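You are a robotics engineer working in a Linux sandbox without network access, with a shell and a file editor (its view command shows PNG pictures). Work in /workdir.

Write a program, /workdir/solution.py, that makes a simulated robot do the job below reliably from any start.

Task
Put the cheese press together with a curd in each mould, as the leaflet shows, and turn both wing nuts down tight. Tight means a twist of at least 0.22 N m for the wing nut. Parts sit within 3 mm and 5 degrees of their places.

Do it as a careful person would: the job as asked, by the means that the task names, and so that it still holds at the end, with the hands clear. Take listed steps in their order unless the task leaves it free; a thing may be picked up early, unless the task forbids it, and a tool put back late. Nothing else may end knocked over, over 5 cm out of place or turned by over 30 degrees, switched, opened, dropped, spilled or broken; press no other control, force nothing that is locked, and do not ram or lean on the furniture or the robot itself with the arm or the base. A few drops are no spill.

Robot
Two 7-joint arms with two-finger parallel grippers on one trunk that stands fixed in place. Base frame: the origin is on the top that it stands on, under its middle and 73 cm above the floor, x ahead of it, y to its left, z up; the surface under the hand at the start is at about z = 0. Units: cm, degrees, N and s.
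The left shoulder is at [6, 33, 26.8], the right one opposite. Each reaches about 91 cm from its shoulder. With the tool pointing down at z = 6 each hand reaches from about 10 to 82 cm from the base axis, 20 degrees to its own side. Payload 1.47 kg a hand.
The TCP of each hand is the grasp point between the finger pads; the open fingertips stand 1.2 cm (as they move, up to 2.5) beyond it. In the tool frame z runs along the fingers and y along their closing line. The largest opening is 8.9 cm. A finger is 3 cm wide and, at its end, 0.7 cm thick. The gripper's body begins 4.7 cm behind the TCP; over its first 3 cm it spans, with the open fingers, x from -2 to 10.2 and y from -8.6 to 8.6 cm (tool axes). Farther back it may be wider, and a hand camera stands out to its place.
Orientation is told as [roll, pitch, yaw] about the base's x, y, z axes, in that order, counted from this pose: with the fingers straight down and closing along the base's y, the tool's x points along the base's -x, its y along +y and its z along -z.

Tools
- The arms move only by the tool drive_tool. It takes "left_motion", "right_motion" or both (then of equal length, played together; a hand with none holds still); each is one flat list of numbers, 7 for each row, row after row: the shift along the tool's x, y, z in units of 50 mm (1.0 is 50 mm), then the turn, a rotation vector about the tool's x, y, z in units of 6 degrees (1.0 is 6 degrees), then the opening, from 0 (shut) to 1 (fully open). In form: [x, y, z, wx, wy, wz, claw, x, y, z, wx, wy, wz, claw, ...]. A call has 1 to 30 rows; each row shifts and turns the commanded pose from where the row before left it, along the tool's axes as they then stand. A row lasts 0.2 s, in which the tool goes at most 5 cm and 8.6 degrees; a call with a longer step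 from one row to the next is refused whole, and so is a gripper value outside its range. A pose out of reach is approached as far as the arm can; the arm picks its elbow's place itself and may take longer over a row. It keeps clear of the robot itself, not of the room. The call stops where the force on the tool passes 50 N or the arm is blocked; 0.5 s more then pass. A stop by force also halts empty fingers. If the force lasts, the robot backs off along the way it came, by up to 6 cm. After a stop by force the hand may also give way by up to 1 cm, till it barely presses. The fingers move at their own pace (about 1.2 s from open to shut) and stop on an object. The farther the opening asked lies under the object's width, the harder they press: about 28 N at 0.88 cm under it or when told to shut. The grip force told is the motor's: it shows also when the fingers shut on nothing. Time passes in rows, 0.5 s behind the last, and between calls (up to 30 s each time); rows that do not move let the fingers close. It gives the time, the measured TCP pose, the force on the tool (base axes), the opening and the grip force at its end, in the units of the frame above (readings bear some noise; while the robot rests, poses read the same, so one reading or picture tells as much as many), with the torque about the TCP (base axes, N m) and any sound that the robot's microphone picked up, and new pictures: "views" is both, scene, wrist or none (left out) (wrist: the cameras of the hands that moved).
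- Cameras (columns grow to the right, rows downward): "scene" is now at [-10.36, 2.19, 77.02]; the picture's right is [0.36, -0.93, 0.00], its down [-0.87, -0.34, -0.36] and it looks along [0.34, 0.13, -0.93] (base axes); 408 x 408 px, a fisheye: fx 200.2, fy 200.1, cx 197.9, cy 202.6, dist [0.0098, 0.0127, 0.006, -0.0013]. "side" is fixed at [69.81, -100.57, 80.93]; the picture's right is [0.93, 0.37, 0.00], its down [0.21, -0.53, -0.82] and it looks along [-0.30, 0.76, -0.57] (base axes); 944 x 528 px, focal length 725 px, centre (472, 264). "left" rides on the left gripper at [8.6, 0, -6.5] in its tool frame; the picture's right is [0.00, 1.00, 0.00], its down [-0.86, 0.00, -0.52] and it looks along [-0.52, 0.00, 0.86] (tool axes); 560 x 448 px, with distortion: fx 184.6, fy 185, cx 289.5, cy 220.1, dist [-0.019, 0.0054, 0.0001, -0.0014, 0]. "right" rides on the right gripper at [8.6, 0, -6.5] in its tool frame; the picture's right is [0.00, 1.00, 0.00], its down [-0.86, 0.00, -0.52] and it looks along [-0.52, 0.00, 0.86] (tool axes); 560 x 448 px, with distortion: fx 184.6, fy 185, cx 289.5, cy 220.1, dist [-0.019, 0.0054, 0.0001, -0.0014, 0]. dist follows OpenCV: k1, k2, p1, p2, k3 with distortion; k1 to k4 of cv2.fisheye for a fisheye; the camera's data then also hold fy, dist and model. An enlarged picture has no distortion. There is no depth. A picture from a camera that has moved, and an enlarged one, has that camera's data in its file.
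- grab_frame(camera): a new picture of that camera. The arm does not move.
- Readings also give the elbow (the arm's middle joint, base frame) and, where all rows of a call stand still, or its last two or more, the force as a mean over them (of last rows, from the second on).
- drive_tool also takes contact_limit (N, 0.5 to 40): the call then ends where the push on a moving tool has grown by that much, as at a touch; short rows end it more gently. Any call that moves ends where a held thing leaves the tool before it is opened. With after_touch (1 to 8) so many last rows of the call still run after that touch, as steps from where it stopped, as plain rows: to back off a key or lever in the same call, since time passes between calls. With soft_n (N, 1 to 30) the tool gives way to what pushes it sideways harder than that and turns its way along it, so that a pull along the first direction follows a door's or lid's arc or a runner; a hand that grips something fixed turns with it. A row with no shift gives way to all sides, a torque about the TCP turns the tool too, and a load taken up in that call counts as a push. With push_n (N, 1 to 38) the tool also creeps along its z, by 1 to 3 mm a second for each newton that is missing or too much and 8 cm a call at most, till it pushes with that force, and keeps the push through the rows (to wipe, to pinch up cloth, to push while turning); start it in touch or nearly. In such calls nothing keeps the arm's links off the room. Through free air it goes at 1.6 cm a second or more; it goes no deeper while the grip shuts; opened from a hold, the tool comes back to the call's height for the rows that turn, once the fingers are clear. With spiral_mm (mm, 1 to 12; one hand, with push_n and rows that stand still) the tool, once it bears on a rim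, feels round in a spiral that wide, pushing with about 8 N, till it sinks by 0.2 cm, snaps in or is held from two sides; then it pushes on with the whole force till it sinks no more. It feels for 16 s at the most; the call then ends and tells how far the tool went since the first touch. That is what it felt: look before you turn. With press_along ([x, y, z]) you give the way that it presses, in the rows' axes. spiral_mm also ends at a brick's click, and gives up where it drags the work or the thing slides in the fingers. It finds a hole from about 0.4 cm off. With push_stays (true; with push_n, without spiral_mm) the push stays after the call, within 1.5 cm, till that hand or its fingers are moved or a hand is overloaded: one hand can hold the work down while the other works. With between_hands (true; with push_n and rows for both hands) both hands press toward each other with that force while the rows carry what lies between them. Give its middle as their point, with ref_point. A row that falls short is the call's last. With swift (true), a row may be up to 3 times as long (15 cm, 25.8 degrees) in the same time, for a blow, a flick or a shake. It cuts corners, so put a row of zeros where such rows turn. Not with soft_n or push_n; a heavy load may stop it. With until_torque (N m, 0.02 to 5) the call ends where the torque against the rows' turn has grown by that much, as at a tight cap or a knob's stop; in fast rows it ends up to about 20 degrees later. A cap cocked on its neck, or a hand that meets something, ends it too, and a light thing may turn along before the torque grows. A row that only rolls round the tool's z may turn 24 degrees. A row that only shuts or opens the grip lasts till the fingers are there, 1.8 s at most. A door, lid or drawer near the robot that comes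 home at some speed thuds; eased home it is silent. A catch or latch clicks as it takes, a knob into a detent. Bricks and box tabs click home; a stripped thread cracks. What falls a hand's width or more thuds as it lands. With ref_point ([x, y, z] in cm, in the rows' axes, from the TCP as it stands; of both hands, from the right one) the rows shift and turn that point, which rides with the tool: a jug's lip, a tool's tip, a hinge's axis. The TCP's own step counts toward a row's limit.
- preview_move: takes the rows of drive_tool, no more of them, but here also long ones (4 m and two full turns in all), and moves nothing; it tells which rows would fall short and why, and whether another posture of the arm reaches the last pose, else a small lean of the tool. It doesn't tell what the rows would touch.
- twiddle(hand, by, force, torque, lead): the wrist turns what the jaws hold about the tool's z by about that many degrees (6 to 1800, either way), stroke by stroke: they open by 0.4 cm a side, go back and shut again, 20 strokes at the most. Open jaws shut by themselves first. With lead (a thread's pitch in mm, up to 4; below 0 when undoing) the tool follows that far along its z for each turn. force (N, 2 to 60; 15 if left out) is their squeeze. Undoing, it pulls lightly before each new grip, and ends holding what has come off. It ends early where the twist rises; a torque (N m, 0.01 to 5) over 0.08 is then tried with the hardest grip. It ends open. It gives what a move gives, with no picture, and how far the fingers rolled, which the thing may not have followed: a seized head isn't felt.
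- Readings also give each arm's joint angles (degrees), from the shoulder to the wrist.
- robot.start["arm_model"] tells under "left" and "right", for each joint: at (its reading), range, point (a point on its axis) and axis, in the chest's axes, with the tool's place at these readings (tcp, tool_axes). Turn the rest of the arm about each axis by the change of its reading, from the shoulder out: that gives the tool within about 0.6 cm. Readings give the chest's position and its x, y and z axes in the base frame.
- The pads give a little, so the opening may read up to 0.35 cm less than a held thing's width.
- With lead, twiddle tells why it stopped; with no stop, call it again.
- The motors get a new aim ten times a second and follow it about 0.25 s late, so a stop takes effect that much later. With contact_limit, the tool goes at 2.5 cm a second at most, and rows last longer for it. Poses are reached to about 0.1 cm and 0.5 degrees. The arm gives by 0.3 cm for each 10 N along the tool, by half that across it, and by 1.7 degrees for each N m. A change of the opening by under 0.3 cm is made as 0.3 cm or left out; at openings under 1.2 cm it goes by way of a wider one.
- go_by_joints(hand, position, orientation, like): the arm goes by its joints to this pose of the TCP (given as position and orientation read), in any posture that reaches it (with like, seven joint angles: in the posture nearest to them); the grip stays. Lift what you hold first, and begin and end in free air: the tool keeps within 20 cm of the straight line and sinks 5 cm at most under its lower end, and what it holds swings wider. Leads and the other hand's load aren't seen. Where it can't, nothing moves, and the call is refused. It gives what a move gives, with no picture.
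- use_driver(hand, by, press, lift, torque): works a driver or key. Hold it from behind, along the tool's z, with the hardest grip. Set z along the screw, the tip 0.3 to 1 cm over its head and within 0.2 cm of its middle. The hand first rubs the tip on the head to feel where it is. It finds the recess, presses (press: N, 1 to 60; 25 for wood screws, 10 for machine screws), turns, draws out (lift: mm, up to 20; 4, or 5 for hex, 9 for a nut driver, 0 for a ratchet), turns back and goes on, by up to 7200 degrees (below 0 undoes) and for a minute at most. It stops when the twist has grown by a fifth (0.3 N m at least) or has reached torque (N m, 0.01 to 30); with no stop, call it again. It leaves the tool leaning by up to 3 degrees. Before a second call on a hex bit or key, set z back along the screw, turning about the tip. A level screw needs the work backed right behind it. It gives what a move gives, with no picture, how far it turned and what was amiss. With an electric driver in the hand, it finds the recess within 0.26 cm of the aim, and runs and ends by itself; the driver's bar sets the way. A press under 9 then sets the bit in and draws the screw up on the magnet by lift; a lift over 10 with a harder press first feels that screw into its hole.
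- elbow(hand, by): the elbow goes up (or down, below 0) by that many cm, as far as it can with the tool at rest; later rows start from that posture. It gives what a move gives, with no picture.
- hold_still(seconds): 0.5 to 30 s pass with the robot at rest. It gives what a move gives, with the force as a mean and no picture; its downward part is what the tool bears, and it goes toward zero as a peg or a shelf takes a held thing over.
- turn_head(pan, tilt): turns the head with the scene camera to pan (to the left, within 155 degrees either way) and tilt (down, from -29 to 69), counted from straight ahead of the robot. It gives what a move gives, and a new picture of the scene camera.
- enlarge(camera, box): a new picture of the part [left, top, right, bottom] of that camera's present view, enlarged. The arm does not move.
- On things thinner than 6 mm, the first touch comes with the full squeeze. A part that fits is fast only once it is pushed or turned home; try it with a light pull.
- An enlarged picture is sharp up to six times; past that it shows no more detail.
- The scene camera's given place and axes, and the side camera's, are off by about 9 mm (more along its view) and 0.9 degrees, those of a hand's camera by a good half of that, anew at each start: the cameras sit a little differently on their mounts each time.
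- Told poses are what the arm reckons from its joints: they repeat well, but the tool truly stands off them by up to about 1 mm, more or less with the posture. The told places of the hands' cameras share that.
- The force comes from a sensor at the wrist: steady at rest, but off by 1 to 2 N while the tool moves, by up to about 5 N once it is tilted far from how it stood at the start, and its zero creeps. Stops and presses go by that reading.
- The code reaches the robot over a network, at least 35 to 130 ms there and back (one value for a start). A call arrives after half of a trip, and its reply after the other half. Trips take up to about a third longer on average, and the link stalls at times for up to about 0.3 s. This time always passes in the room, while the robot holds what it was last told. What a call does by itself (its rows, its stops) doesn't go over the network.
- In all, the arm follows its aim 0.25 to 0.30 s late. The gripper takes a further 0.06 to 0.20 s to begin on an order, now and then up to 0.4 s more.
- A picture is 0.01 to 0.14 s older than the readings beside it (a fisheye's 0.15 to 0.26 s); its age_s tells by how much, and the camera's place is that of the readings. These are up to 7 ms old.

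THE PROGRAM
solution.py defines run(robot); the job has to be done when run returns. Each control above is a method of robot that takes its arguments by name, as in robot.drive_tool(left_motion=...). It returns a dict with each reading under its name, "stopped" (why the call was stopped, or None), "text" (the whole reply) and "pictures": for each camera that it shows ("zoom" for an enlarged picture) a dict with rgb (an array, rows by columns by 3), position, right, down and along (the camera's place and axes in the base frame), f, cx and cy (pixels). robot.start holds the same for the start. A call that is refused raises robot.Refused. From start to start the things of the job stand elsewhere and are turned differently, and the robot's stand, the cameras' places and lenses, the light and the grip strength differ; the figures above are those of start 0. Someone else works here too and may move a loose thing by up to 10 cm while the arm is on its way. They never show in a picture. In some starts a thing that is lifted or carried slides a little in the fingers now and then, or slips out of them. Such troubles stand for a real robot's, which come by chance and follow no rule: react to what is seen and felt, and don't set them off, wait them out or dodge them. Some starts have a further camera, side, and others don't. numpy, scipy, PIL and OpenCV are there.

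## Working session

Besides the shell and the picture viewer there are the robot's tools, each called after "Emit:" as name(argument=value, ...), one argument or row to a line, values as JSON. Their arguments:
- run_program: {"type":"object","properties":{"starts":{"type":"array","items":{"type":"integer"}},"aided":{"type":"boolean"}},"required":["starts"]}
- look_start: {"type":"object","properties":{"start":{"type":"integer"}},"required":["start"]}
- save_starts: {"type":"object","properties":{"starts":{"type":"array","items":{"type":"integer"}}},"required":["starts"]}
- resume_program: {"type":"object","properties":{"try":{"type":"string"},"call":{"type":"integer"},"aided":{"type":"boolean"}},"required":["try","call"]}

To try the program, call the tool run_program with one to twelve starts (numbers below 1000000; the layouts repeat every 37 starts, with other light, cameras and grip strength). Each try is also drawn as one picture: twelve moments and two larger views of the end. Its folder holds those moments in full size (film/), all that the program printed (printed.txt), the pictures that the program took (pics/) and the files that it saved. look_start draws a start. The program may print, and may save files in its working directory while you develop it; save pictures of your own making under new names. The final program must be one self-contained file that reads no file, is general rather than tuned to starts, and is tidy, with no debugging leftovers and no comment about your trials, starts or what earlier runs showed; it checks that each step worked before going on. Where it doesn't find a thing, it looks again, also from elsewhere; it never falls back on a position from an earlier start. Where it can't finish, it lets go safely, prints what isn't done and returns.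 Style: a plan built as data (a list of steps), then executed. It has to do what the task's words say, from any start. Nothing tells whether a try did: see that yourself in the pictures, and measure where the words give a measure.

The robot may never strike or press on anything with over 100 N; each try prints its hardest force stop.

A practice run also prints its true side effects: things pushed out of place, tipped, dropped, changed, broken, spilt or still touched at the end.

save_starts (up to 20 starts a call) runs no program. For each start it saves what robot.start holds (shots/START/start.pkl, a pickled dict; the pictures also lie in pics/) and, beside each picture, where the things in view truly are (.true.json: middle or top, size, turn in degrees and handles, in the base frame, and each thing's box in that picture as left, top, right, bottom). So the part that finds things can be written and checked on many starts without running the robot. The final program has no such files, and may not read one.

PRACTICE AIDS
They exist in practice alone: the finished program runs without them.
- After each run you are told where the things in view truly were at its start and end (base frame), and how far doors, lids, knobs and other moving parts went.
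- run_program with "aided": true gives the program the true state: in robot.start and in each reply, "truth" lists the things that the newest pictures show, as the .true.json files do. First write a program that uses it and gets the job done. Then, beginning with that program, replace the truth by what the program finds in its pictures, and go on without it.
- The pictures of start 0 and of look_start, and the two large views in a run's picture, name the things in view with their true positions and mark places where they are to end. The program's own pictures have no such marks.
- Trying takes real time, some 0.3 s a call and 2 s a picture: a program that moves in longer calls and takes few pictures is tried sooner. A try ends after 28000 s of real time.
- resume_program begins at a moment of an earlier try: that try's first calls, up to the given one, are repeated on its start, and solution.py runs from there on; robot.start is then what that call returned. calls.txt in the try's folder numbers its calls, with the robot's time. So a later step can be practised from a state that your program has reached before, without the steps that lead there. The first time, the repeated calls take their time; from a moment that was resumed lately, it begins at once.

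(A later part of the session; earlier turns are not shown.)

```bash
cd /workdir && cat src/e_arm.py src/f_grasp.py src/h_plan.py
```

```text
# ---------------------------------------------------------------- arms

class Trouble(Exception):
    """Something did not go as planned; the step may be tried again."""


class Lost(Trouble):
    """A thing has to be looked for, first near the place where it was last known."""

    def __init__(self, message, thing):
        super().__init__(message)
        self.kind, self.place = thing.kind, thing.middle


class Link:
    """The robot, and its newest readings."""

    def __init__(self, robot):
        self.robot, self.reply = robot, robot.start

    def call(self, control, **arguments):
        self.reply = getattr(self.robot, control)(**arguments)
        return self.reply["stopped"]


class Arm:
    """One arm with its gripper and camera.

    Its moves are laid out in coordinates of its own: distance and bearing from the shoulder, height,
    the tool's swing from the vertical (two numbers) and the wrist's twist.
    """

    TWIST_LIMIT = 155

    def __init__(self, link, name):
        self.link, self.name = link, name
        self.side = 1 if name == "left" else -1
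        self.shoulder = np.array([6, 33 * self.side, 26.8])
        self.correction = np.eye(4)
        self.lens = link.robot.start["pictures"][name]
        self.bias = View(self.lens, self.correction, self.side).tool[:3, 3] - self.read("position")
        self.aim, self.claw = self.pose, FULL_OPENING
        self.rest = self.frame(np.array([32, 55 * self.side, 38, 0, 0, 35 * self.side]))

    def read(self, what):
        return np.array(self.link.reply[f"{self.name}_{what}"], float)

    @property
    def pose(self):
        axes = Rotation.from_euler("xyz", self.read("orientation"), degrees=True).as_matrix() @ DOWN
        return pose(self.read("position") + self.bias, axes)

    def coordinates(self, frame):
        away = frame[:2, 3] - self.shoulder[:2]
        tilt = swing(Z, -frame[:3, 2])
        twist = wrap(heading(turn(-tilt) @ frame[:3, 0]) - heading(away))
        return np.array([np.hypot(*away), heading(away), frame[2, 3], tilt[0], tilt[1], twist])

    def frame(self, coordinates):
        distance, bearing, height, *tilt, twist = coordinates
        place = self.shoulder * [1, 1, 0] + turn(Z * bearing) @ X * distance + Z * height
        return pose(place, turn([*tilt, 0]) @ turn(Z * (bearing + twist + 180)) @ DOWN)

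    def between(self, start, end, step, turn_step=8.0):
        """The poses that lead from one pose to another; a long way bends round the shoulder."""
        first, last = self.coordinates(start), self.coordinates(end)
        if abs(first[5]) > self.TWIST_LIMIT + 10:
            wrist = self.side * self.read("joint angles")[6]
            first[5] = wrist + wrap(first[5] - wrist)
        if abs(last[5]) > self.TWIST_LIMIT + 10:
            last[5] = first[5] + wrap(last[5] - first[5])
        straight = np.linalg.norm(end[:3, 3] - start[:3, 3]) < 12

        def sample(count):
            shares = np.arange(count + 1) / count
            frames = np.array([self.frame(first + share * (last - first)) for share in shares])
            if straight:
                frames[:, :3, 3] = start[:3, 3] + np.outer(shares, end[:3, 3] - start[:3, 3])
            return frames

        shifts, turns = np.linalg.norm(differences(sample(10)).reshape(-1, 2, 3), axis=2).max(0)
        return list(sample(int(np.ceil(10.3 * max(shifts / step, turns / turn_step, 0.01))))[1:])

    def path(self, way, step, turn_step=8.0, pause=1):
        frames = [self.aim]
        for target in way:
            if not np.allclose(target, frames[-1], atol=1e-4):
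                frames += [frames[-1]] * pause * (len(frames) > 1) + self.between(frames[-1], target, step, turn_step)
        return frames

    def rows(self, frames, claw):
        steps = differences(np.array(frames)) / [5, 5, 5, 6, 6, 6]
        return {f"{self.name}_motion": np.c_[steps, np.full(len(steps), claw / FULL_OPENING)].ravel().tolist()}

    def follow(self, frames, **options):
        """Drives along poses that begin with the present aim. Returns whether a touch asked for ended it."""
        for first in range(0, len(frames) - 1, 30):
            piece = frames[first:first + 31]
            stopped = self.link.call("drive_tool", **self.rows(piece, self.claw), **options)
            short = not alike(piece[-1], self.pose, 1.5, 6)
            self.aim = self.pose if stopped or short or "push_n" in options else piece[-1]
            if stopped and options and "left the tool" not in stopped:
                return True
            if stopped or short and "push_n" not in options:
                raise Trouble(f"the {self.name} hand did not get there: {stopped or 'it fell short'}")
        return False

    def move(self, *way, step=4.5, **options):
        return self.follow(self.path(way, step), **options)

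    def roll(self, angle, step=23.0, **options):
        """Turns about the tool's own axis, clockwise as seen from above. Returns whether a twist ended it."""
        shares = np.linspace(0, 1, 1 + int(np.ceil(abs(angle) / step)))
        return self.follow([self.aim @ spin(Z * angle * share) for share in shares], **options)

    def grip(self, opening):
        self.claw = min(max(opening, 0), FULL_OPENING)
        for _ in range(2):
            with contextlib.suppress(Trouble):
                return self.follow([self.aim] * 2)

    def untangle(self):
        """Goes to rest by the joints, in the arm's natural posture."""
        angles = Rotation.from_matrix(self.rest[:3, :3] @ DOWN).as_euler("xyz", degrees=True)
        self.link.call("go_by_joints", hand=self.name, position=self.rest[:3, 3].tolist(), orientation=angles.tolist(),
                       like=[-55, -35, 0, 125, 0, 90, 35])
        self.aim = self.pose

    def may_reach(self, frame):
        """A quick test that rules out poses beyond this arm, and those that would stretch it straight."""
        along = frame[:3, 2]
        flange = frame[:3, 3] - 24.7 * along - self.shoulder
        outward = unit(flange * [1, 1, 0])
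        wrist = flange - 7.6 * unit(outward - along * (outward @ along))
        distance, bearing, *_, twist = self.coordinates(frame)
        return (abs(twist) <= self.TWIST_LIMIT and np.hypot(*flange[:2]) > 17 and np.linalg.norm(wrist) < 62.5
                and distance > 8 and abs(bearing) < 125)

    def reaches(self, *way):
        if not all(map(self.may_reach, way)):
            return False
        for coarseness in (1, 2, 4, 8):
            frames = self.path(way, 8 * coarseness, 20 * coarseness, pause=0)
            if len(frames) <= 31:
                break
        try:
            return len(frames) < 2 or "fall short" not in self.link.robot.preview_move(**self.rows(frames, self.claw))["text"]
        except self.link.robot.Refused:
            return False

    def viewpoint(self, target, bearing, down, distance, above=15):
        """The tool pose that has the camera look at a target, which then shows above the picture's middle."""
        axes = turn(Z * bearing) @ turn(Y * (down - 58.9 - above)) @ DOWN
        eye = target - distance * turn(Z * bearing) @ turn(Y * down) @ X
        return pose(eye - axes @ CAMERA[:3, 3], axes)

    def picture(self, points):
        """An enlarged picture that takes in these points, as far as the camera does."""
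        local = carry(inverse(self.pose @ CAMERA @ self.correction), points)
        pixels = local[:, :2] / np.maximum(local[:, 2:], 0.5) * self.lens["f"] + [self.lens["cx"], self.lens["cy"]]
        limit = np.array(self.lens["rgb"].shape[1::-1])
        low, high = np.clip(pixels.min(0), 0, limit), np.clip(pixels.max(0), 0, limit)
        half = limit * np.clip(((high - low) / limit).max() / 2, 1 / 12, 0.49)
        middle = np.clip((low + high) / 2, half, limit - half)
        reply = self.link.robot.enlarge(camera=self.name, box=np.r_[middle - half, middle + half].tolist())
        view = View(reply["pictures"]["zoom"], self.correction, self.side)
        view.hand = [(hand_model(round(float(self.read("opening")), 1))[0], view.tool, 0.12)]
        return view


# ---------------------------------------------------------------- choosing a grasp

STANDOFF = 9.0          # how far behind a grasp the hand stops to look
HOVER = 3.2             # how far above its place a held part is lined up
RELEASE_SLACK = 0.45    # how far each finger opens to let go


def raised(frame, height):
    return pose(Z * height) @ frame


def backed(frame, distance):
    return frame @ pose(-Z * distance)


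class Bench:
    """What is known to be on the table."""

    def __init__(self, mat):
        self.mat = Thing(MAT, mat)
        self.fixtures = [Thing(LEAFLET, mat), *(Thing(COLUMN, pose((x, y, 0))) for x, y in ((0, 0), (6, 33), (6, -33)))]
        self.things = []

    def loose(self, kind):
        return [thing for thing in self.things if thing.kind is kind and not thing.placed]

    def besides(self, *left_out):
        return [thing for thing in self.things + self.fixtures if thing not in left_out]

    def gap(self, points, room, obstacles):
        """The smallest gap, up to 2 cm, between points that need some room and the obstacles."""
        room = np.broadcast_to(room, points.shape[:-1]).ravel()
        points = points.reshape(-1, 3)
        near_low, near_high = points - room[:, None] - 2, points + room[:, None] + 2
        lowest, highest, smallest = near_low.min(0), near_high.max(0), 2.0
        for thing in obstacles:
            corners = carry(thing.pose, thing.kind.shape.corners)
            low, high = corners.min(0), corners.max(0)
            if (lowest < high).all() and (highest > low).all():
                near = ((near_low < high) & (near_high > low)).all(1)
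                smallest = min(smallest, (thing.distance(points[near]) - room[near]).min(initial=2))
        return smallest

    def hand_gap(self, frames, opening, obstacles):
        """The same for the hand in some poses; below zero also if it would touch the mat or the table."""
        _, points, room = hand_model(round(opening, 1))
        points = np.array([carry(frame, points) for frame in frames])
        if (points[0, :, 2] - room - floor_under(self.mat, points[0])).min() < 0.07:
            return -1.0
        return self.gap(points, room, obstacles)

    def free_spots(self, thing, near):
        """Upright poses on the mat with room all round, the ones nearest a place first."""
        shape, others = thing.kind.shape, self.besides(thing)
        spots = []
        for x, y in itertools.product(np.arange(-38, 39, 2.0), np.arange(-12, 13, 2.0)):
            spot = self.mat.pose @ pose((x, y, MAT_TOP))
            outline = carry(spot, shape.probes[1])
            around = spot[:3, 3] + circle(5, 0.5)
            if floor_under(self.mat, np.r_[outline, around]).all() and self.gap(np.r_[outline, around], 0, others) > 1:
                open_air = min(other.distance(spot[None, :3, 3] + Z)[0] for other in others)
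                spots.append((np.linalg.norm(spot[:3, 3] - near) - 3 * min(open_air, 12), spot))
        chosen = []
        for _, spot in sorted(spots, key=lambda entry: entry[0]):
            if all(np.linalg.norm(spot[:3, 3] - other[:3, 3]) > 7 for other in chosen):
                chosen.append(spot)
        return chosen[:3]


@dataclass
class Goal:
    """Where a part is to go."""
    pose: np.ndarray
    rise: float = 6.0       # it comes down from this far above
    drop: float = 0.6       # it may be let go this far above
    lean: float = 62.0      # the hand may lean this far
    turns: tuple = ()       # the ways in which it may be turned there, if not just those onto itself


def standing(kind, spot):
    """The goal of standing on a spot, facing any way."""
    turns = [spin(Z * angle) for angle in range(0, 360, 15)]
    return Goal(spot, turns=(*turns, *(one @ TILTED for one in turns if kind is NUT)))


@dataclass
class Grasp:
    cost: float
    arm: Arm
    thing: Thing
    pinch: Pinch
    hold: np.ndarray        # the part's pose in the tool frame
    opening: float
    taken: np.ndarray       # the turn onto itself by which the part's pose is counted when it is taken...
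    put: np.ndarray         # ... and the turn of the goal by which it is put down
    drop: float

    @property
    def tool(self):
        """The tool's pose when it closes on the part."""
        return self.thing.pose @ unrolling(self.thing.pose, self.pinch.askew) @ self.taken @ inverse(self.hold)


@functools.cache
def holds(kind):
    """The ways to hold a part, cheapest first: (cost, pinch, the tool's pose in the part's frame)."""
    found = []
    for rank, pinch in enumerate(kind.pinches):
        for pitch in {sign * pitch for pitch in pinch.pitches for sign in (-1, 1)}:
            asides = (0, -pinch.aside, pinch.aside) if 30 < abs(pitch) < 90 else (0,)
            for (order, depth), about, aside in itertools.product(enumerate(pinch.depths), (0, 180)[:2 - kind.round], asides):
                tool = (pose(pinch.middle) @ spin(pinch.frame) @ spin(Z * about) @ spin(Y * pitch)
                        @ pose(axes=DOWN) @ pose((aside, 0, depth - fingertip(pinch.width))))
                if kind.shape.distance(carry(tool, hand_model(round(pinch.width + 0.3, 1))[1])).min() > -0.04:
                    found.append((2 * rank + 0.06 * abs(pitch) + 0.6 * order + 0.5 * abs(aside), pinch, tool))
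    return sorted(found, key=lambda entry: entry[0])


def symmetries(kind, frame):
    """The turns of a part onto itself that are worth trying, if it stands so."""
    level = heading(frame[2, :2]) if kind.round and lean(frame) > 2 else 0
    any_way = kind.round and lean(frame) < 60
    turns = [spin(Z * (level + angle)) for angle in range(0, 360, 15 if any_way else 180)]
    if kind.flips and lean(frame) > 45:
        over = pose(kind.shape.middle) @ spin(X * 180) @ pose(-kind.shape.middle)
        turns += [one @ over for one in turns]
    return turns


def unrolling(frame, limit):
    """The turn about its z, up to a limit, that makes a lying part's x level."""
    roll = wrap(2 * heading((frame[2, 1], frame[2, 0]))) / 2 if 45 < lean(frame) < 135 else 0
    return spin(-Z * np.clip(roll, -limit, limit))


def posture_cost(arm, tool):
    distance, *_, tilt_x, tilt_y, twist = arm.coordinates(tool)
    return 0.03 * np.hypot(tilt_x, tilt_y) + 0.6 * (twist / 150) ** 4 + (max(0, distance - 40) / 16) ** 2


def ways_to_take(bench, arms, thing, pinch, tool):
    """For each arm, the ways in which it can close on a part with this hold: (cost, symmetry, opening)."""
    ways, others = {arm: [] for arm in arms}, bench.besides(thing)
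    for symmetry in symmetries(thing.kind, thing.pose):
        at = thing.pose @ unrolling(thing.pose, pinch.askew) @ symmetry @ tool
        able = [arm for arm in arms if lean(at) > 118 and arm.may_reach(at) and arm.may_reach(backed(at, STANDOFF))]
        if not able or bench.hand_gap([at], pinch.width, others) < 0.05:
            continue
        for slack in (0.9, 0.5):
            opening = min(pinch.width + 2 * slack, FULL_OPENING)
            approach = [backed(at, distance) for distance in (0, 1.2, 3, 6, STANDOFF)]
            gap = bench.hand_gap(approach, opening, others)
            if gap > 0.15 and bench.hand_gap(approach[:2], opening, [thing]) > 0.1:
                # Cloths and other clutter lie beside the mat, so the hand keeps to it where it can.
                off_mat = max(0, MAT.shape.distance(carry(inverse(bench.mat.pose), backed(at, 2)[:3, 3]) * [1, 1, 0]))
                cost = 2 * max(0, 1.2 - gap) + 0.9 - slack + 2 * abs(at[2, 1]) + 0.4 * off_mat
                for arm in able:
                    ways[arm].append((cost + posture_cost(arm, at), symmetry, opening))
                break
    return ways


def ways_to_put(bench, arms, thing, pinch, tool, goal):
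    """For each arm, the ways in which it can leave a part at a goal: (cost, symmetry, drop)."""
    ways, others = {arm: [] for arm in arms}, bench.besides(thing)
    opening = min(pinch.width + 2 * RELEASE_SLACK, FULL_OPENING)
    for symmetry in goal.turns or symmetries(thing.kind, goal.pose):
        at = goal.pose @ symmetry @ tool
        able = [arm for arm in arms if lean(at) > 180 - goal.lean and arm.may_reach(at) and arm.may_reach(raised(at, goal.rise))]
        if not able or bench.hand_gap([raised(at, goal.drop)], opening, others) < 0.12:
            continue
        drop = next((drop for drop in np.r_[np.arange(0, goal.drop, 0.15), goal.drop]
                     if all(bench.hand_gap([raised(at, drop)], width, others) > 0.12 for width in (pinch.width, opening))), None)
        if drop is not None:
            gap = bench.hand_gap([raised(at, drop + up) for up in (1.2, 3, 5, 7.5, 10, 13)], opening, others)
            for arm in able if gap > 0.2 else ():
                cost = posture_cost(arm, at) + 2 * max(0, 1.2 - gap) + 0.4 * drop + 30 * (1 - abs(symmetry[2, 2]))
                ways[arm].append((cost, symmetry, drop))
    return ways


def on_its_side(kind, spot, bearing, roll=0):
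    """A part laid on a spot, with its top toward a bearing."""
    frame = pose(spot[:3, 3], turn(Z * (bearing + 90)) @ turn(X * 90) @ turn(Z * roll)) @ pose(-kind.shape.middle)
    return raised(frame, spot[2, 3] - carry(frame, kind.shape.corners)[:, 2].min())


def laid_level(nut):
    """A lying nut's pose, had it not rolled, with its y up."""
    frame = nut @ unrolling(nut, 90)
    return frame @ spin(Z * 180 * (frame[2, 1] < 0))


def grasps(bench, arms, thing, goal):
    """Grasps that bring a thing to a goal without a collision, cheapest first."""
    found = []
    for base_cost, pinch, tool in holds(thing.kind):
        found.sort(key=lambda grasp: grasp.cost)
        while found and found[0].cost < base_cost + 2.5:
            yield found.pop(0)
        takes = ways_to_take(bench, arms, thing, pinch, tool)
        able = [arm for arm in arms if takes[arm]]
        puts = ways_to_put(bench, able, thing, pinch, tool, goal) if able else {}
        for arm in able:
            pairs = []
            for (take_cost, taken, opening), (put_cost, put, drop) in itertools.product(takes[arm], puts[arm]):
                twist = wrap(heading((thing.pose @ taken)[:3, 1]) - heading((goal.pose @ put)[:3, 1]))
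                pairs.append(Grasp(base_cost + take_cost + put_cost + abs(twist) / 400, arm, thing, pinch,
                                   inverse(tool), opening, taken, put, drop))
            found += sorted(pairs, key=lambda grasp: grasp.cost)[:12:4]
    yield from sorted(found, key=lambda grasp: grasp.cost)


# ---------------------------------------------------------------- the plan

STEMS_TOP = RECESS_FLOOR + 2 * FLOOR + 4.2 + 7.2
NUT_SEAT = STEMS_TOP + 1.8 + 0.5


def on_rods(name, kind, x, z):
    return Place(name, kind, "base", x, z, ROD_TOP - z)


PLAN = [Place("the pan", PAN, "base", 0, RECESS_FLOOR, BASE_TOP - RECESS_FLOOR),
        Place("the mould holder", HOLDER, "the pan", 0, FLOOR, 2 - FLOOR),
        *(Place(f"mould {n}", MOULD, "the mould holder", x, 0, 1.0) for n, x in enumerate(MOULDS, 1)),
        *(Place(f"curd {n}", CURD, f"mould {n}", 0, FLOOR, 6.5 - FLOOR) for n in (1, 2, 3)),
        *(Place(f"plunger {n}", PLUNGER, f"mould {n}", 0, FLOOR + 4.2, 2.3 - FLOOR) for n in (1, 2, 3)),
        *(on_rods(f"spacer {n}", SPACER, x, BASE_TOP) for n, x in enumerate(RODS, 1)),
        on_rods("the guide bar", GUIDE_BAR, 0, BASE_TOP + 8),
        on_rods("the press bar", PRESS_BAR, 0, STEMS_TOP),
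        *(on_rods(f"washer {n}", WASHER, x, STEMS_TOP + 1.8) for n, x in enumerate(RODS, 1)),
        *(on_rods(f"wing nut {n}", NUT, x, ROD_TOP - PLAIN_TIP) for n, x in enumerate(RODS, 1))]
```

Emit:
run_program(
  starts=[1,2,3,7,10,13],
)

```text
start 1: the program ran to its end; ended at 143 s after 79 calls; force stops 0; side effects: none; picture: runs/024_start1/film.png
truly, at the start (base frame, cm): blue whey pan middle [26.0, 34.5, 2.0], turned -90.0 degrees; mould holder middle [38.8, 34.5, 2.7], turned -90.0 degrees; cheese mould middle [24.5, -18.0, 4.3], turned -90.0 degrees; curd round middle [33.2, -18.0, 3.1], turned -90.0 degrees; wooden plunger middle [41.5, -18.0, 4.6], turned -90.0 degrees; cheese mould middle [15.3, -24.3, 3.3], turned -44.0 degrees; curd round middle [31.8, -26.4, 3.1], turned -157.0 degrees; wooden plunger middle [42.0, -24.8, 4.6], turned -87.0 degrees; cheese mould middle [20.0, -40.5, 3.9], turned -22.0 degrees; curd round middle [31.7, -37.0, 3.1], turned -86.0 degrees; wooden plunger middle [39.9, -41.0, 4.1], turned -61.0 degrees; pale guide bar middle [23.5, 4.0, 1.7], turned -90.0 degrees; dark press bar middle [47.5, 4.0, 1.9], turned -90.0 degrees; red spacer middle [49.9, 31.6, 5.0], turned 58.0 degrees; thick washer middle [48.0, 43.0, 2.1], turned -90.0 degrees; red spacer middle [50.3, 25.5, 5.0], turned -54.0 degrees
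truly, at the end (base frame, cm): blue whey pan middle [26.0, 34.5, 2.0], turned -90.0 degrees; mould holder middle [38.8, 34.5, 2.7], turned -90.0 degrees; cheese mould middle [24.5, -18.0, 4.3], turned -90.0 degrees; curd round middle [33.2, -18.0, 3.1], turned -90.0 degrees; wooden plunger middle [41.5, -18.0, 4.6], turned -90.0 degrees; cheese mould middle [15.3, -24.3, 3.3], turned -44.0 degrees; curd round middle [31.8, -26.4, 3.1], turned -157.0 degrees; wooden plunger middle [42.0, -24.8, 4.6], turned -87.0 degrees; cheese mould middle [20.0, -40.5, 3.9], turned -22.0 degrees; curd round middle [31.7, -37.0, 3.1], turned -86.0 degrees; wooden plunger middle [39.9, -41.0, 4.1], turned -61.0 degrees; pale guide bar middle [23.5, 4.0, 1.7], turned -90.0 degrees; dark press bar middle [47.5, 4.0, 1.9], turned -90.0 degrees; red spacer middle [49.9, 31.6, 5.0], turned 58.0 degrees; thick washer middle [48.0, 43.0, 2.1], turned -90.0 degrees; red spacer middle [50.3, 25.5, 5.0], turned -54.0 degrees

start 2: the program ran to its end; ended at 134 s after 81 calls; force stops 0; side effects: none; picture: runs/024_start2/film.png
truly, at the start (base frame, cm): blue whey pan middle [26.0, 34.5, 2.0], turned -90.0 degrees; mould holder middle [38.8, 34.5, 2.7], turned -90.0 degrees; cheese mould middle [21.4, -17.9, 4.3], turned -46.0 degrees; curd round middle [31.3, -17.9, 3.1], turned 8.0 degrees; wooden plunger middle [42.8, -25.3, 4.6], turned -5.0 degrees; cheese mould middle [24.5, -26.5, 4.3], turned -90.0 degrees; curd round middle [33.5, -24.6, 3.1], turned -102.0 degrees; wooden plunger middle [49.8, -25.4, 4.6], turned -164.0 degrees; cheese mould middle [24.5, -35.0, 4.3], turned -90.0 degrees; curd round middle [33.2, -35.0, 3.1], turned -90.0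 degrees; wooden plunger middle [41.5, -35.0, 4.6], turned -90.0 degrees; pale guide bar middle [17.3, 5.0, 0.7], turned -92.0 degrees; dark press bar middle [47.5, 4.0, 1.9], turned -90.0 degrees; red spacer middle [48.0, 31.0, 5.0], turned -90.0 degrees; thick washer middle [48.0, 43.0, 2.1], turned -90.0 degrees; red spacer middle [48.0, 25.5, 5.0], turned -90.0 degrees
truly, at the end (base frame, cm): blue whey pan middle [26.0, 34.5, 2.0], turned -90.0 degrees; mould holder middle [38.8, 34.5, 2.7], turned -90.0 degrees; cheese mould middle [21.4, -17.9, 4.3], turned -46.0 degrees; curd round middle [31.3, -17.9, 3.1], turned 8.0 degrees; wooden plunger middle [42.8, -25.3, 4.6], turned -5.0 degrees; cheese mould middle [24.5, -26.5, 4.3], turned -90.0 degrees; curd round middle [33.5, -24.6, 3.1], turned -102.0 degrees; wooden plunger middle [49.8, -25.4, 4.6], turned -164.0 degrees; cheese mould middle [24.5, -35.0, 4.3], turned -90.0 degrees; curd round middle [33.2, -35.0, 3.1], turned -90.0 degrees; wooden plunger middle [41.5, -35.0, 4.6], turned -90.0 degrees; pale guide bar middle [17.3, 5.0, 0.7], turned -92.0 degrees; dark press bar middle [47.5, 4.0, 1.9], turned -90.0 degrees; red spacer middle [48.0, 31.0, 5.0], turned -90.0 degrees; thick washer middle [48.0, 43.0, 2.1], turned -90.0 degrees; red spacer middle [48.0, 25.5, 5.0], turned -90.0 degrees

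start 3: the program ran to its end; ended at 134 s after 80 calls; force stops 0; side effects: none; picture: runs/024_start3/film.png
truly, at the start (base frame, cm): blue whey pan middle [24.5, 37.9, 2.0], turned -81.0 degrees; mould holder middle [38.8, 34.5, 2.7], turned -90.0 degrees; cheese mould middle [17.1, -17.0, 3.3], turned -101.0 degrees; curd round middle [33.2, -18.0, 3.1], turned -90.0 degrees; wooden plunger middle [41.5, -18.0, 4.6], turned -90.0 degrees; cheese mould middle [17.0, -26.5, 3.7], turned 30.0 degrees; curd round middle [32.5, -28.4, 3.1], turned -68.0 degrees; wooden plunger middle [41.5, -26.5, 4.6], turned -90.0 degrees; cheese mould middle [29.7, -38.9, 4.3], turned -156.0 degrees; curd round middle [49.6, -38.2, 3.1], turned 108.0 degrees; wooden plunger middle [41.5, -35.0, 4.6], turned -90.0 degrees; pale guide bar middle [20.3, 6.9, 1.7], turned 71.0 degrees; dark press bar middle [47.5, 4.0, 1.9], turned -90.0 degrees; red spacer middle [48.0, 31.0, 5.0], turned -90.0 degrees; thick washer middle [48.0, 43.0, 2.1], turned -90.0 degrees; red spacer middle [48.0, 25.5, 5.0], turned -90.0 degrees
truly, at the end (base frame, cm): blue whey pan middle [24.5, 37.9, 2.0], turned -81.0 degrees; mould holder middle [38.8, 34.5, 2.7], turned -90.0 degrees; cheese mould middle [17.1, -17.0, 3.3], turned -101.0 degrees; curd round middle [33.2, -18.0, 3.1], turned -90.0 degrees; wooden plunger middle [41.5, -18.0, 4.6], turned -90.0 degrees; cheese mould middle [17.0, -26.5, 3.7], turned 30.0 degrees; curd round middle [32.5, -28.4, 3.1], turned -68.0 degrees; wooden plunger middle [41.5, -26.5, 4.6], turned -90.0 degrees; cheese mould middle [29.7, -38.9, 4.3], turned -156.0 degrees; curd round middle [49.6, -38.2, 3.1], turned 108.0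 degrees; wooden plunger middle [41.5, -35.0, 4.6], turned -90.0 degrees; pale guide bar middle [20.3, 6.9, 1.7], turned 71.0 degrees; dark press bar middle [47.5, 4.0, 1.9], turned -90.0 degrees; red spacer middle [48.0, 31.0, 5.0], turned -90.0 degrees; thick washer middle [48.0, 43.0, 2.1], turned -90.0 degrees; red spacer middle [48.0, 25.5, 5.0], turned -90.0 degrees

start 7: the program ran to its end; ended at 145 s after 81 calls; force stops 0; side effects: none; picture: runs/024_start7/film.png
truly, at the start (base frame, cm): blue whey pan middle [26.0, 14.5, 2.0], turned -90.0 degrees; mould holder middle [38.8, 14.5, 2.7], turned -90.0 degrees; cheese mould middle [22.1, -37.5, 4.3], turned 163.0 degrees; curd round middle [38.1, -37.9, 3.1], turned -164.0 degrees; wooden plunger middle [41.3, -46.7, 4.6], turned -24.0 degrees; cheese mould middle [15.2, -46.6, 3.3], turned -54.0 degrees; curd round middle [33.2, -46.5, 3.1], turned -90.0 degrees; wooden plunger middle [49.9, -48.3, 4.6], turned -42.0 degrees; cheese mould middle [20.8, -57.8, 4.3], turned -88.0 degrees; curd round middle [33.4, -58.9, 3.1], turned 127.0 degrees; wooden plunger middle [41.5, -55.0, 4.6], turned -90.0 degrees; pale guide bar middle [23.5, -16.0, 1.7], turned -90.0 degrees; dark press bar middle [47.5, -16.0, 1.9], turned -90.0 degrees; red spacer middle [47.0, 9.3, 5.0], turned 34.0 degrees; thick washer middle [48.0, 23.0, 2.1], turned -90.0 degrees; red spacer middle [46.0, 5.1, 5.0], turned -153.0 degrees
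truly, at the end (base frame, cm): blue whey pan middle [26.0, 14.5, 2.0], turned -90.0 degrees; mould holder middle [38.8, 14.5, 2.7], turned -90.0 degrees; cheese mould middle [22.1, -37.5, 4.3], turned 163.0 degrees; curd round middle [38.1, -37.9, 3.1], turned -164.0 degrees; wooden plunger middle [41.3, -46.7, 4.6], turned -24.0 degrees; cheese mould middle [15.2, -46.6, 3.3], turned -54.0 degrees; curd round middle [33.2, -46.5, 3.1], turned -90.0 degrees; wooden plunger middle [49.9, -48.3, 4.6], turned -42.0 degrees; cheese mould middle [20.8, -57.8, 4.3], turned -88.0 degrees; curd round middle [33.4, -58.9, 3.1], turned 127.0 degrees; wooden plunger middle [41.5, -55.0, 4.6], turned -90.0 degrees; pale guide bar middle [23.5, -16.0, 1.7], turned -90.0 degrees; dark press bar middle [47.5, -16.0, 1.9], turned -90.0 degrees; red spacer middle [47.0, 9.3, 5.0], turned 34.0 degrees; thick washer middle [48.0, 23.0, 2.1], turned -90.0 degrees; red spacer middle [46.0, 5.1, 5.0], turned -153.0 degrees

start 10: the program ran to its end; ended at 140 s after 81 calls; force stops 0; side effects: none; picture: runs/024_start10/film.png
truly, at the start (base frame, cm): blue whey pan middle [26.0, 29.5, 2.0], turned -90.0 degrees; mould holder middle [38.8, 29.5, 2.7], turned -90.0 degrees; cheese mould middle [24.5, -23.0, 4.3], turned -90.0 degrees; curd round middle [33.2, -23.0, 3.1], turned -90.0 degrees; wooden plunger middle [41.5, -23.0, 4.6], turned -90.0 degrees; cheese mould middle [24.5, -31.5, 4.3], turned -90.0 degrees; curd round middle [36.2, -31.9, 3.1], turned -104.0 degrees; wooden plunger middle [48.8, -22.1, 4.6], turned -144.0 degrees; cheese mould middle [25.4, -43.2, 4.3], turned -74.0 degrees; curd round middle [33.2, -40.0, 3.1], turned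 -90.0 degrees; wooden plunger middle [41.5, -40.0, 4.6], turned -90.0 degrees; pale guide bar middle [21.0, -1.8, 1.7], turned -75.0 degrees; dark press bar middle [47.5, -1.0, 1.9], turned -90.0 degrees; red spacer middle [45.9, 28.1, 5.0], turned -111.0 degrees; thick washer middle [48.0, 38.0, 2.1], turned -90.0 degrees; red spacer middle [48.0, 20.5, 5.0], turned -90.0 degrees
truly, at the end (base frame, cm): blue whey pan middle [26.0, 29.5, 2.0], turned -90.0 degrees; mould holder middle [38.8, 29.5, 2.7], turned -90.0 degrees; cheese mould middle [24.5, -23.0, 4.3], turned -90.0 degrees; curd round middle [33.2, -23.0, 3.1], turned -90.0 degrees; wooden plunger middle [41.5, -23.0, 4.6], turned -90.0 degrees; cheese mould middle [24.5, -31.5, 4.3], turned -90.0 degrees; curd round middle [36.2, -31.9, 3.1], turned -104.0 degrees; wooden plunger middle [48.8, -22.1, 4.6], turned -144.0 degrees; cheese mould middle [25.4, -43.2, 4.3], turned -74.0 degrees; curd round middle [33.2, -40.0, 3.1], turned -90.0 degrees; wooden plunger middle [41.5, -40.0, 4.6], turned -90.0 degrees; pale guide bar middle [21.0, -1.8, 1.7], turned -75.0 degrees; dark press bar middle [47.5, -1.0, 1.9], turned -90.0 degrees; red spacer middle [45.9, 28.1, 5.0], turned -111.0 degrees; thick washer middle [48.0, 38.0, 2.1], turned -90.0 degrees; red spacer middle [48.0, 20.5, 5.0], turned -90.0 degrees

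start 13: the program ran to its end; ended at 144 s after 81 calls; force stops 0; side effects: none; picture: runs/024_start13/film.png
truly, at the start (base frame, cm): blue whey pan middle [21.0, 29.5, 2.0], turned -90.0 degrees; mould holder middle [33.8, 29.5, 2.7], turned -90.0 degrees; cheese mould middle [15.8, -22.3, 4.3], turned 178.0 degrees; curd round middle [28.2, -23.0, 3.1], turned -90.0 degrees; wooden plunger middle [36.5, -23.0, 4.6], turned -90.0 degrees; cheese mould middle [19.5, -31.5, 4.3], turned -90.0 degrees; curd round middle [28.2, -31.5, 3.1], turned -90.0 degrees; wooden plunger middle [38.3, -33.7, 4.6], turned -104.0 degrees; cheese mould middle [21.1, -40.5, 4.3], turned 178.0 degrees; curd round middle [28.6, -38.5, 3.1], turned -102.0 degrees; wooden plunger middle [39.4, -43.3, 4.6], turned -35.0 degrees; pale guide bar middle [16.0, -1.3, 1.7], turned 82.0 degrees; dark press bar middle [42.5, -1.0, 1.9], turned -90.0 degrees; red spacer middle [41.1, 25.0, 5.0], turned 164.0 degrees; thick washer middle [43.0, 38.0, 2.1], turned -90.0 degrees; red spacer middle [43.0, 20.5, 5.0], turned -90.0 degrees
truly, at the end (base frame, cm): blue whey pan middle [21.0, 29.5, 2.0], turned -90.0 degrees; mould holder middle [33.8, 29.5, 2.7], turned -90.0 degrees; cheese mould middle [15.8, -22.3, 4.3], turned 178.0 degrees; curd round middle [28.2, -23.0, 3.1], turned -90.0 degrees; wooden plunger middle [36.5, -23.0, 4.6], turned -90.0 degrees; cheese mould middle [19.5, -31.5, 4.3], turned -90.0 degrees; curd round middle [28.2, -31.5, 3.1], turned -90.0 degrees; wooden plunger middle [38.3, -33.7, 4.6], turned -104.0 degrees; cheese mould middle [21.1, -40.5, 4.3], turned 178.0 degrees; curd round middle [28.6, -38.5, 3.1], turned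 -102.0 degrees; wooden plunger middle [39.4, -43.3, 4.6], turned -35.0 degrees; pale guide bar middle [16.0, -1.3, 1.7], turned 82.0 degrees; dark press bar middle [42.5, -1.0, 1.9], turned -90.0 degrees; red spacer middle [41.1, 25.0, 5.0], turned 164.0 degrees; thick washer middle [43.0, 38.0, 2.1], turned -90.0 degrees; red spacer middle [43.0, 20.5, 5.0], turned -90.0 degrees
```

```bash
cd /workdir && for s in 1 2 3 7 10 13; do echo "--- $s"; grep -a -A8 "==" runs/024_start$s/out.txt | tail -n 12 | cut -c1-200; done
```

```text
--- 1
 134.0 #75 == TROUBLE no hand can take a wing nut
 134.0 #75 ===== t12
 136.2 #76 == rearrange True [(89, np.float64(-0.29)), (90, np.float64(-0.29))]
 136.2 #76 == TROUBLE no hand can take a wing nut
 136.2 #76 ===== t13
 138.3 #77 == rearrange True [(89, np.float64(-0.29)), (90, np.float64(-0.29))]
 138.3 #77 == TROUBLE no hand can take a wing nut
 138.3 #77 ===== t14
 140.5 #78 == rearrange True [(89, np.float64(-0.29)), (90, np.float64(-0.29))]
 140.5 #78 == TROUBLE no hand can take a wing nut
 140.5 #78 ===== t15
 142.7 #79 real 174.60
--- 2
 126.1 #77 == TROUBLE no hand can take a wing nut
 126.1 #77 ===== t12
 128.2 #78 == rearrange True [(90, np.float64(0.0)), (89, np.float64(0.0))]
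 128.2 #78 == TROUBLE no hand can take a wing nut
 128.2 #78 ===== t13
 130.2 #79 == rearrange True [(90, np.float64(0.0)), (89, np.float64(0.0))]
 130.2 #79 == TROUBLE no hand can take a wing nut
 130.2 #79 ===== t14
 132.3 #80 == rearrange True [(90, np.float64(0.0)), (89, np.float64(0.0))]
 132.3 #80 == TROUBLE no hand can take a wing nut
 132.3 #80 ===== t15
 134.3 #81 real 161.63
--- 3
 127.2 #76 == TROUBLE no hand can take a wing nut
 127.2 #76 ===== t12
 128.9 #77 == rearrange True [(91, np.float64(-0.0))]
 128.9 #77 == TROUBLE no hand can take a wing nut
 128.9 #77 ===== t13
 130.7 #78 == rearrange True [(91, np.float64(-0.0))]
 130.7 #78 == TROUBLE no hand can take a wing nut
 130.7 #78 ===== t14
 132.5 #79 == rearrange True [(91, np.float64(-0.0))]
 132.5 #79 == TROUBLE no hand can take a wing nut
 132.5 #79 ===== t15
 134.2 #80 real 158.96
--- 7
 136.6 #77 == TROUBLE no hand can take a wing nut
 136.6 #77 ===== t12
 138.6 #78 == rearrange True [(89, np.float64(0.03)), (91, np.float64(-0.03))]
 138.6 #78 == TROUBLE no hand can take a wing nut
 138.6 #78 ===== t13
 140.6 #79 == rearrange True [(89, np.float64(0.03)), (91, np.float64(-0.03))]
 140.6 #79 == TROUBLE no hand can take a wing nut
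 140.6 #79 ===== t14
 142.6 #80 == rearrange True [(89, np.float64(0.03)), (91, np.float64(-0.03))]
 142.6 #80 == TROUBLE no hand can take a wing nut
 142.6 #80 ===== t15
 144.6 #81 real 170.13
--- 10
 132.1 #77 == TROUBLE no hand can take a wing nut
 132.1 #77 ===== t12
 134.1 #78 == rearrange True [(91, np.float64(-0.01)), (87, np.float64(0.01))]
 134.1 #78 == TROUBLE no hand can take a wing nut
 134.1 #78 ===== t13
 136.1 #79 == rearrange True [(91, np.float64(-0.01)), (87, np.float64(0.01))]
 136.1 #79 == TROUBLE no hand can take a wing nut
 136.1 #79 ===== t14
 138.0 #80 == rearrange True [(91, np.float64(-0.01)), (87, np.float64(0.01))]
 138.0 #80 == TROUBLE no hand can take a wing nut
 138.0 #80 ===== t15
 139.9 #81 real 166.79
--- 13
 135.7 #77 == TROUBLE no hand can take a wing nut
 135.7 #77 ===== t12
 137.7 #78 == rearrange True [(90, np.float64(-0.0)), (136, np.float64(-0.03))]
 137.7 #78 == TROUBLE no hand can take a wing nut
 137.7 #78 ===== t13
 139.7 #79 == rearrange True [(90, np.float64(-0.0)), (136, np.float64(-0.03))]
 139.7 #79 == TROUBLE no hand can take a wing nut
 139.7 #79 ===== t14
 141.6 #80 == rearrange True [(90, np.float64(-0.0)), (136, np.float64(-0.03))]
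 141.6 #80 == TROUBLE no hand can take a wing nut
 141.6 #80 ===== t15
 143.6 #81 real 170.37
```

```bash
cd /workdir; cat dev/offs.py dev/r5.py dev/r1.py dev/nuthead.py dev/lg.sh dev/crop.py dev/ovs.py
```

```text
import sys,glob;sys.path.insert(0,'/workdir/dev')
exec(compile(open('/workdir/solution.py').read(),'solution.py','exec'))
def note(*a): print(*[f'{x:.2f}' if isinstance(x,(float,np.floating)) else x for x in a])
class R: pass
def load_state(path):
    s=int(path.split('start')[1].split('/')[0])%37
    r=R();r.start=pickle.load(open(f'/workdir/shots/{s}/start.pkl','rb'));w=restore(r,pickle.load(open(path,'rb')))
    for a in w.arms: a.reaches=lambda *way,a=a: all(map(a.may_reach,way))
    w.park=lambda a:None
    return w
def run(robot):
    global _W
    robot=Counted(robot);d=find_state(robot)
    _W=w=restore(robot,d) if d else Worker(robot)
    try:
        if not d: w.get_bearings();dump(w,'00')
        bad=0
        while bad<7:
            w.adopt(PLAN)
            todo=[(i,s) for i,s in enumerate(PLAN,1) if s.name not in w.built]
            if not todo: break
            i,s=todo[0]
            try:
                w.place(s);truth_of(w,w.built[s.name]);dump(w,f'{i:02d}')
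            except Trouble as t:
                bad+=1;note('TROUBLE',t);w.recover(t)
        for n in (1,2):
            nut=w.built[f'wing nut {n}'];arm=w.nearest_arm(nut.middle);arm.claw=5.8
            w.travel(arm,raised(w.wing_grip(arm,nut),3));nut.pose=w.watch(arm,nut);arm.move(w.wing_grip(arm,nut),step=1)
            for k in range(14):
                w.stroke(arm,nut,0.1,20)
                if nut.pose[2,3]<17.72: break
            arm.move(raised(arm.aim,5),step=2);dump(w,f's{n}')
    except Exception: note(traceback.format_exc()[-700:])
    note('real',time.time()-_T0)
def run(robot):
    global _W
    robot=Counted(robot);d=find_state(robot)
    _W=w=restore(robot,d) if d else Worker(robot)
    try:
        if not d: w.get_bearings();dump(w,'00')
        bad=0
        while bad<7:
            w.adopt(PLAN)
            todo=[(i,s) for i,s in enumerate(PLAN,1) if s.name not in w.built]
            if not todo: break
            i,s=todo[0]
            try:
                w.place(s);truth_of(w,w.built[s.name]);dump(w,f'{i:02d}')
            except Trouble as t:
                bad+=1;note('TROUBLE',t);w.recover(t)
    except Exception: note(traceback.format_exc()[-700:])
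    note('real',time.time()-_T0)
def snap(arm,frame,tag):
    v=arm.picture(carry(frame,box((-3,3),(-3,3),(-1.5,3)).corners));cv2.imwrite(f'sn_{tag}.jpg',v.rgb[...,::-1]);return v
def rd(arm,tag):
    t=arm.link.reply['text']
    note(tag,arm.pose[:3,3],round(arm.coordinates(arm.pose)[5],1),'F',arm.read('force'),'M',arm.link.reply[arm.name+'_moment'],arm.read('opening'),arm.read('finger_force'),[l for l in t.split('\n') if 'sound' in l or 'hear' in l])
def roll(arm,deg,step=20,**o):
    n=int(np.ceil(abs(deg)/step));rows=[0,0,0,0,0,deg/n/6,arm.claw/FULL_OPENING]*n
    s=arm.link.call('drive_tool',**{arm.name+'_motion':rows},**o)
    arm.aim=arm.pose if s or 'push_n' in o else arm.aim@spin(Z*deg)
    return s
def run(robot):
    global _W
    robot=Counted(robot);d=find_state(robot)
    _W=w=restore(robot,d)
    try:
# lg.sh run [from-tag] : the log, short
grep -v "  detect\| things \|  stop stopped in row.*changed" /workdir/runs/$1/out.txt | sed -n "/${2:-.}/,\$p" | sed 's/  */ /g' | cut -c1-${3:-190}
import sys,glob,json,cv2,numpy as np
# crop.py RUN x,y,z halfcm [from to] : crops round a place out of a run's zoom pictures
run=sys.argv[1];P=np.array(list(map(float,sys.argv[2].split(','))));h=float(sys.argv[3])
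lo,hi=(map(int,sys.argv[4:6]) if len(sys.argv)>5 else (0,99999))
T=[]
for f in sorted(glob.glob(f'/workdir/runs/{run}/pics/*_zoom.json'),key=lambda f:int(f.split('/')[-1].split('_')[0])):
    n=int(f.split('/')[-1].split('_')[0])
    if not lo<=n<=hi: continue
    d=json.load(open(f));R=np.array([d['right'],d['down'],d['along']]);q=R@(P-np.array(d['position']))
    if q[2]<2: continue
    u=q[:2]/q[2]*d['f']+[d['cx'],d['cy']];im=cv2.imread(f[:-4]+'png')
    if not(0<u[0]<im.shape[1] and 0<u[1]<im.shape[0]): continue
    s=200/(2*h*d['f']/q[2]);c=cv2.warpAffine(im,np.array([[s,0,100-s*u[0]],[0,s,100-s*u[1]]]),(200,200),flags=cv2.INTER_CUBIC)
    cv2.putText(c,str(n),(2,14),0,.5,(0,255,255));T.append(c)
T=T[:24];T+=[np.zeros_like(T[0])]*(-len(T)%6)
cv2.imwrite('/tmp/m.jpg',np.vstack([np.hstack(T[i:i+6]) for i in range(0,len(T),6)]))
import sys,glob,cv2;sys.path.insert(0,'/workdir/dev')
from mont import mont
# usage: ovs.py cols scale run:call,call ...
cols=int(sys.argv[1]);sc=float(sys.argv[2]);F=[];L=[]
for a in sys.argv[3:]:
    r,c=a.split(':');fs=sorted(glob.glob(f'/workdir/runs/{r}/ov_*.jpg'))
    if '-' in c: lo,hi=map(int,c.split('-'));fs=[f for f in fs if lo<=int(f[-8:-4])<=hi]
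    else: fs=[f for f in fs if int(f[-8:-4]) in map(int,c.split(','))]
    F+=fs;L+=[r[:3]+'_'+r.split('start')[-1]+' '+f[-8:-4] for f in fs]
cv2.imwrite('/tmp/m.jpg',mont(F,cols,sc,L),[1,88])
```

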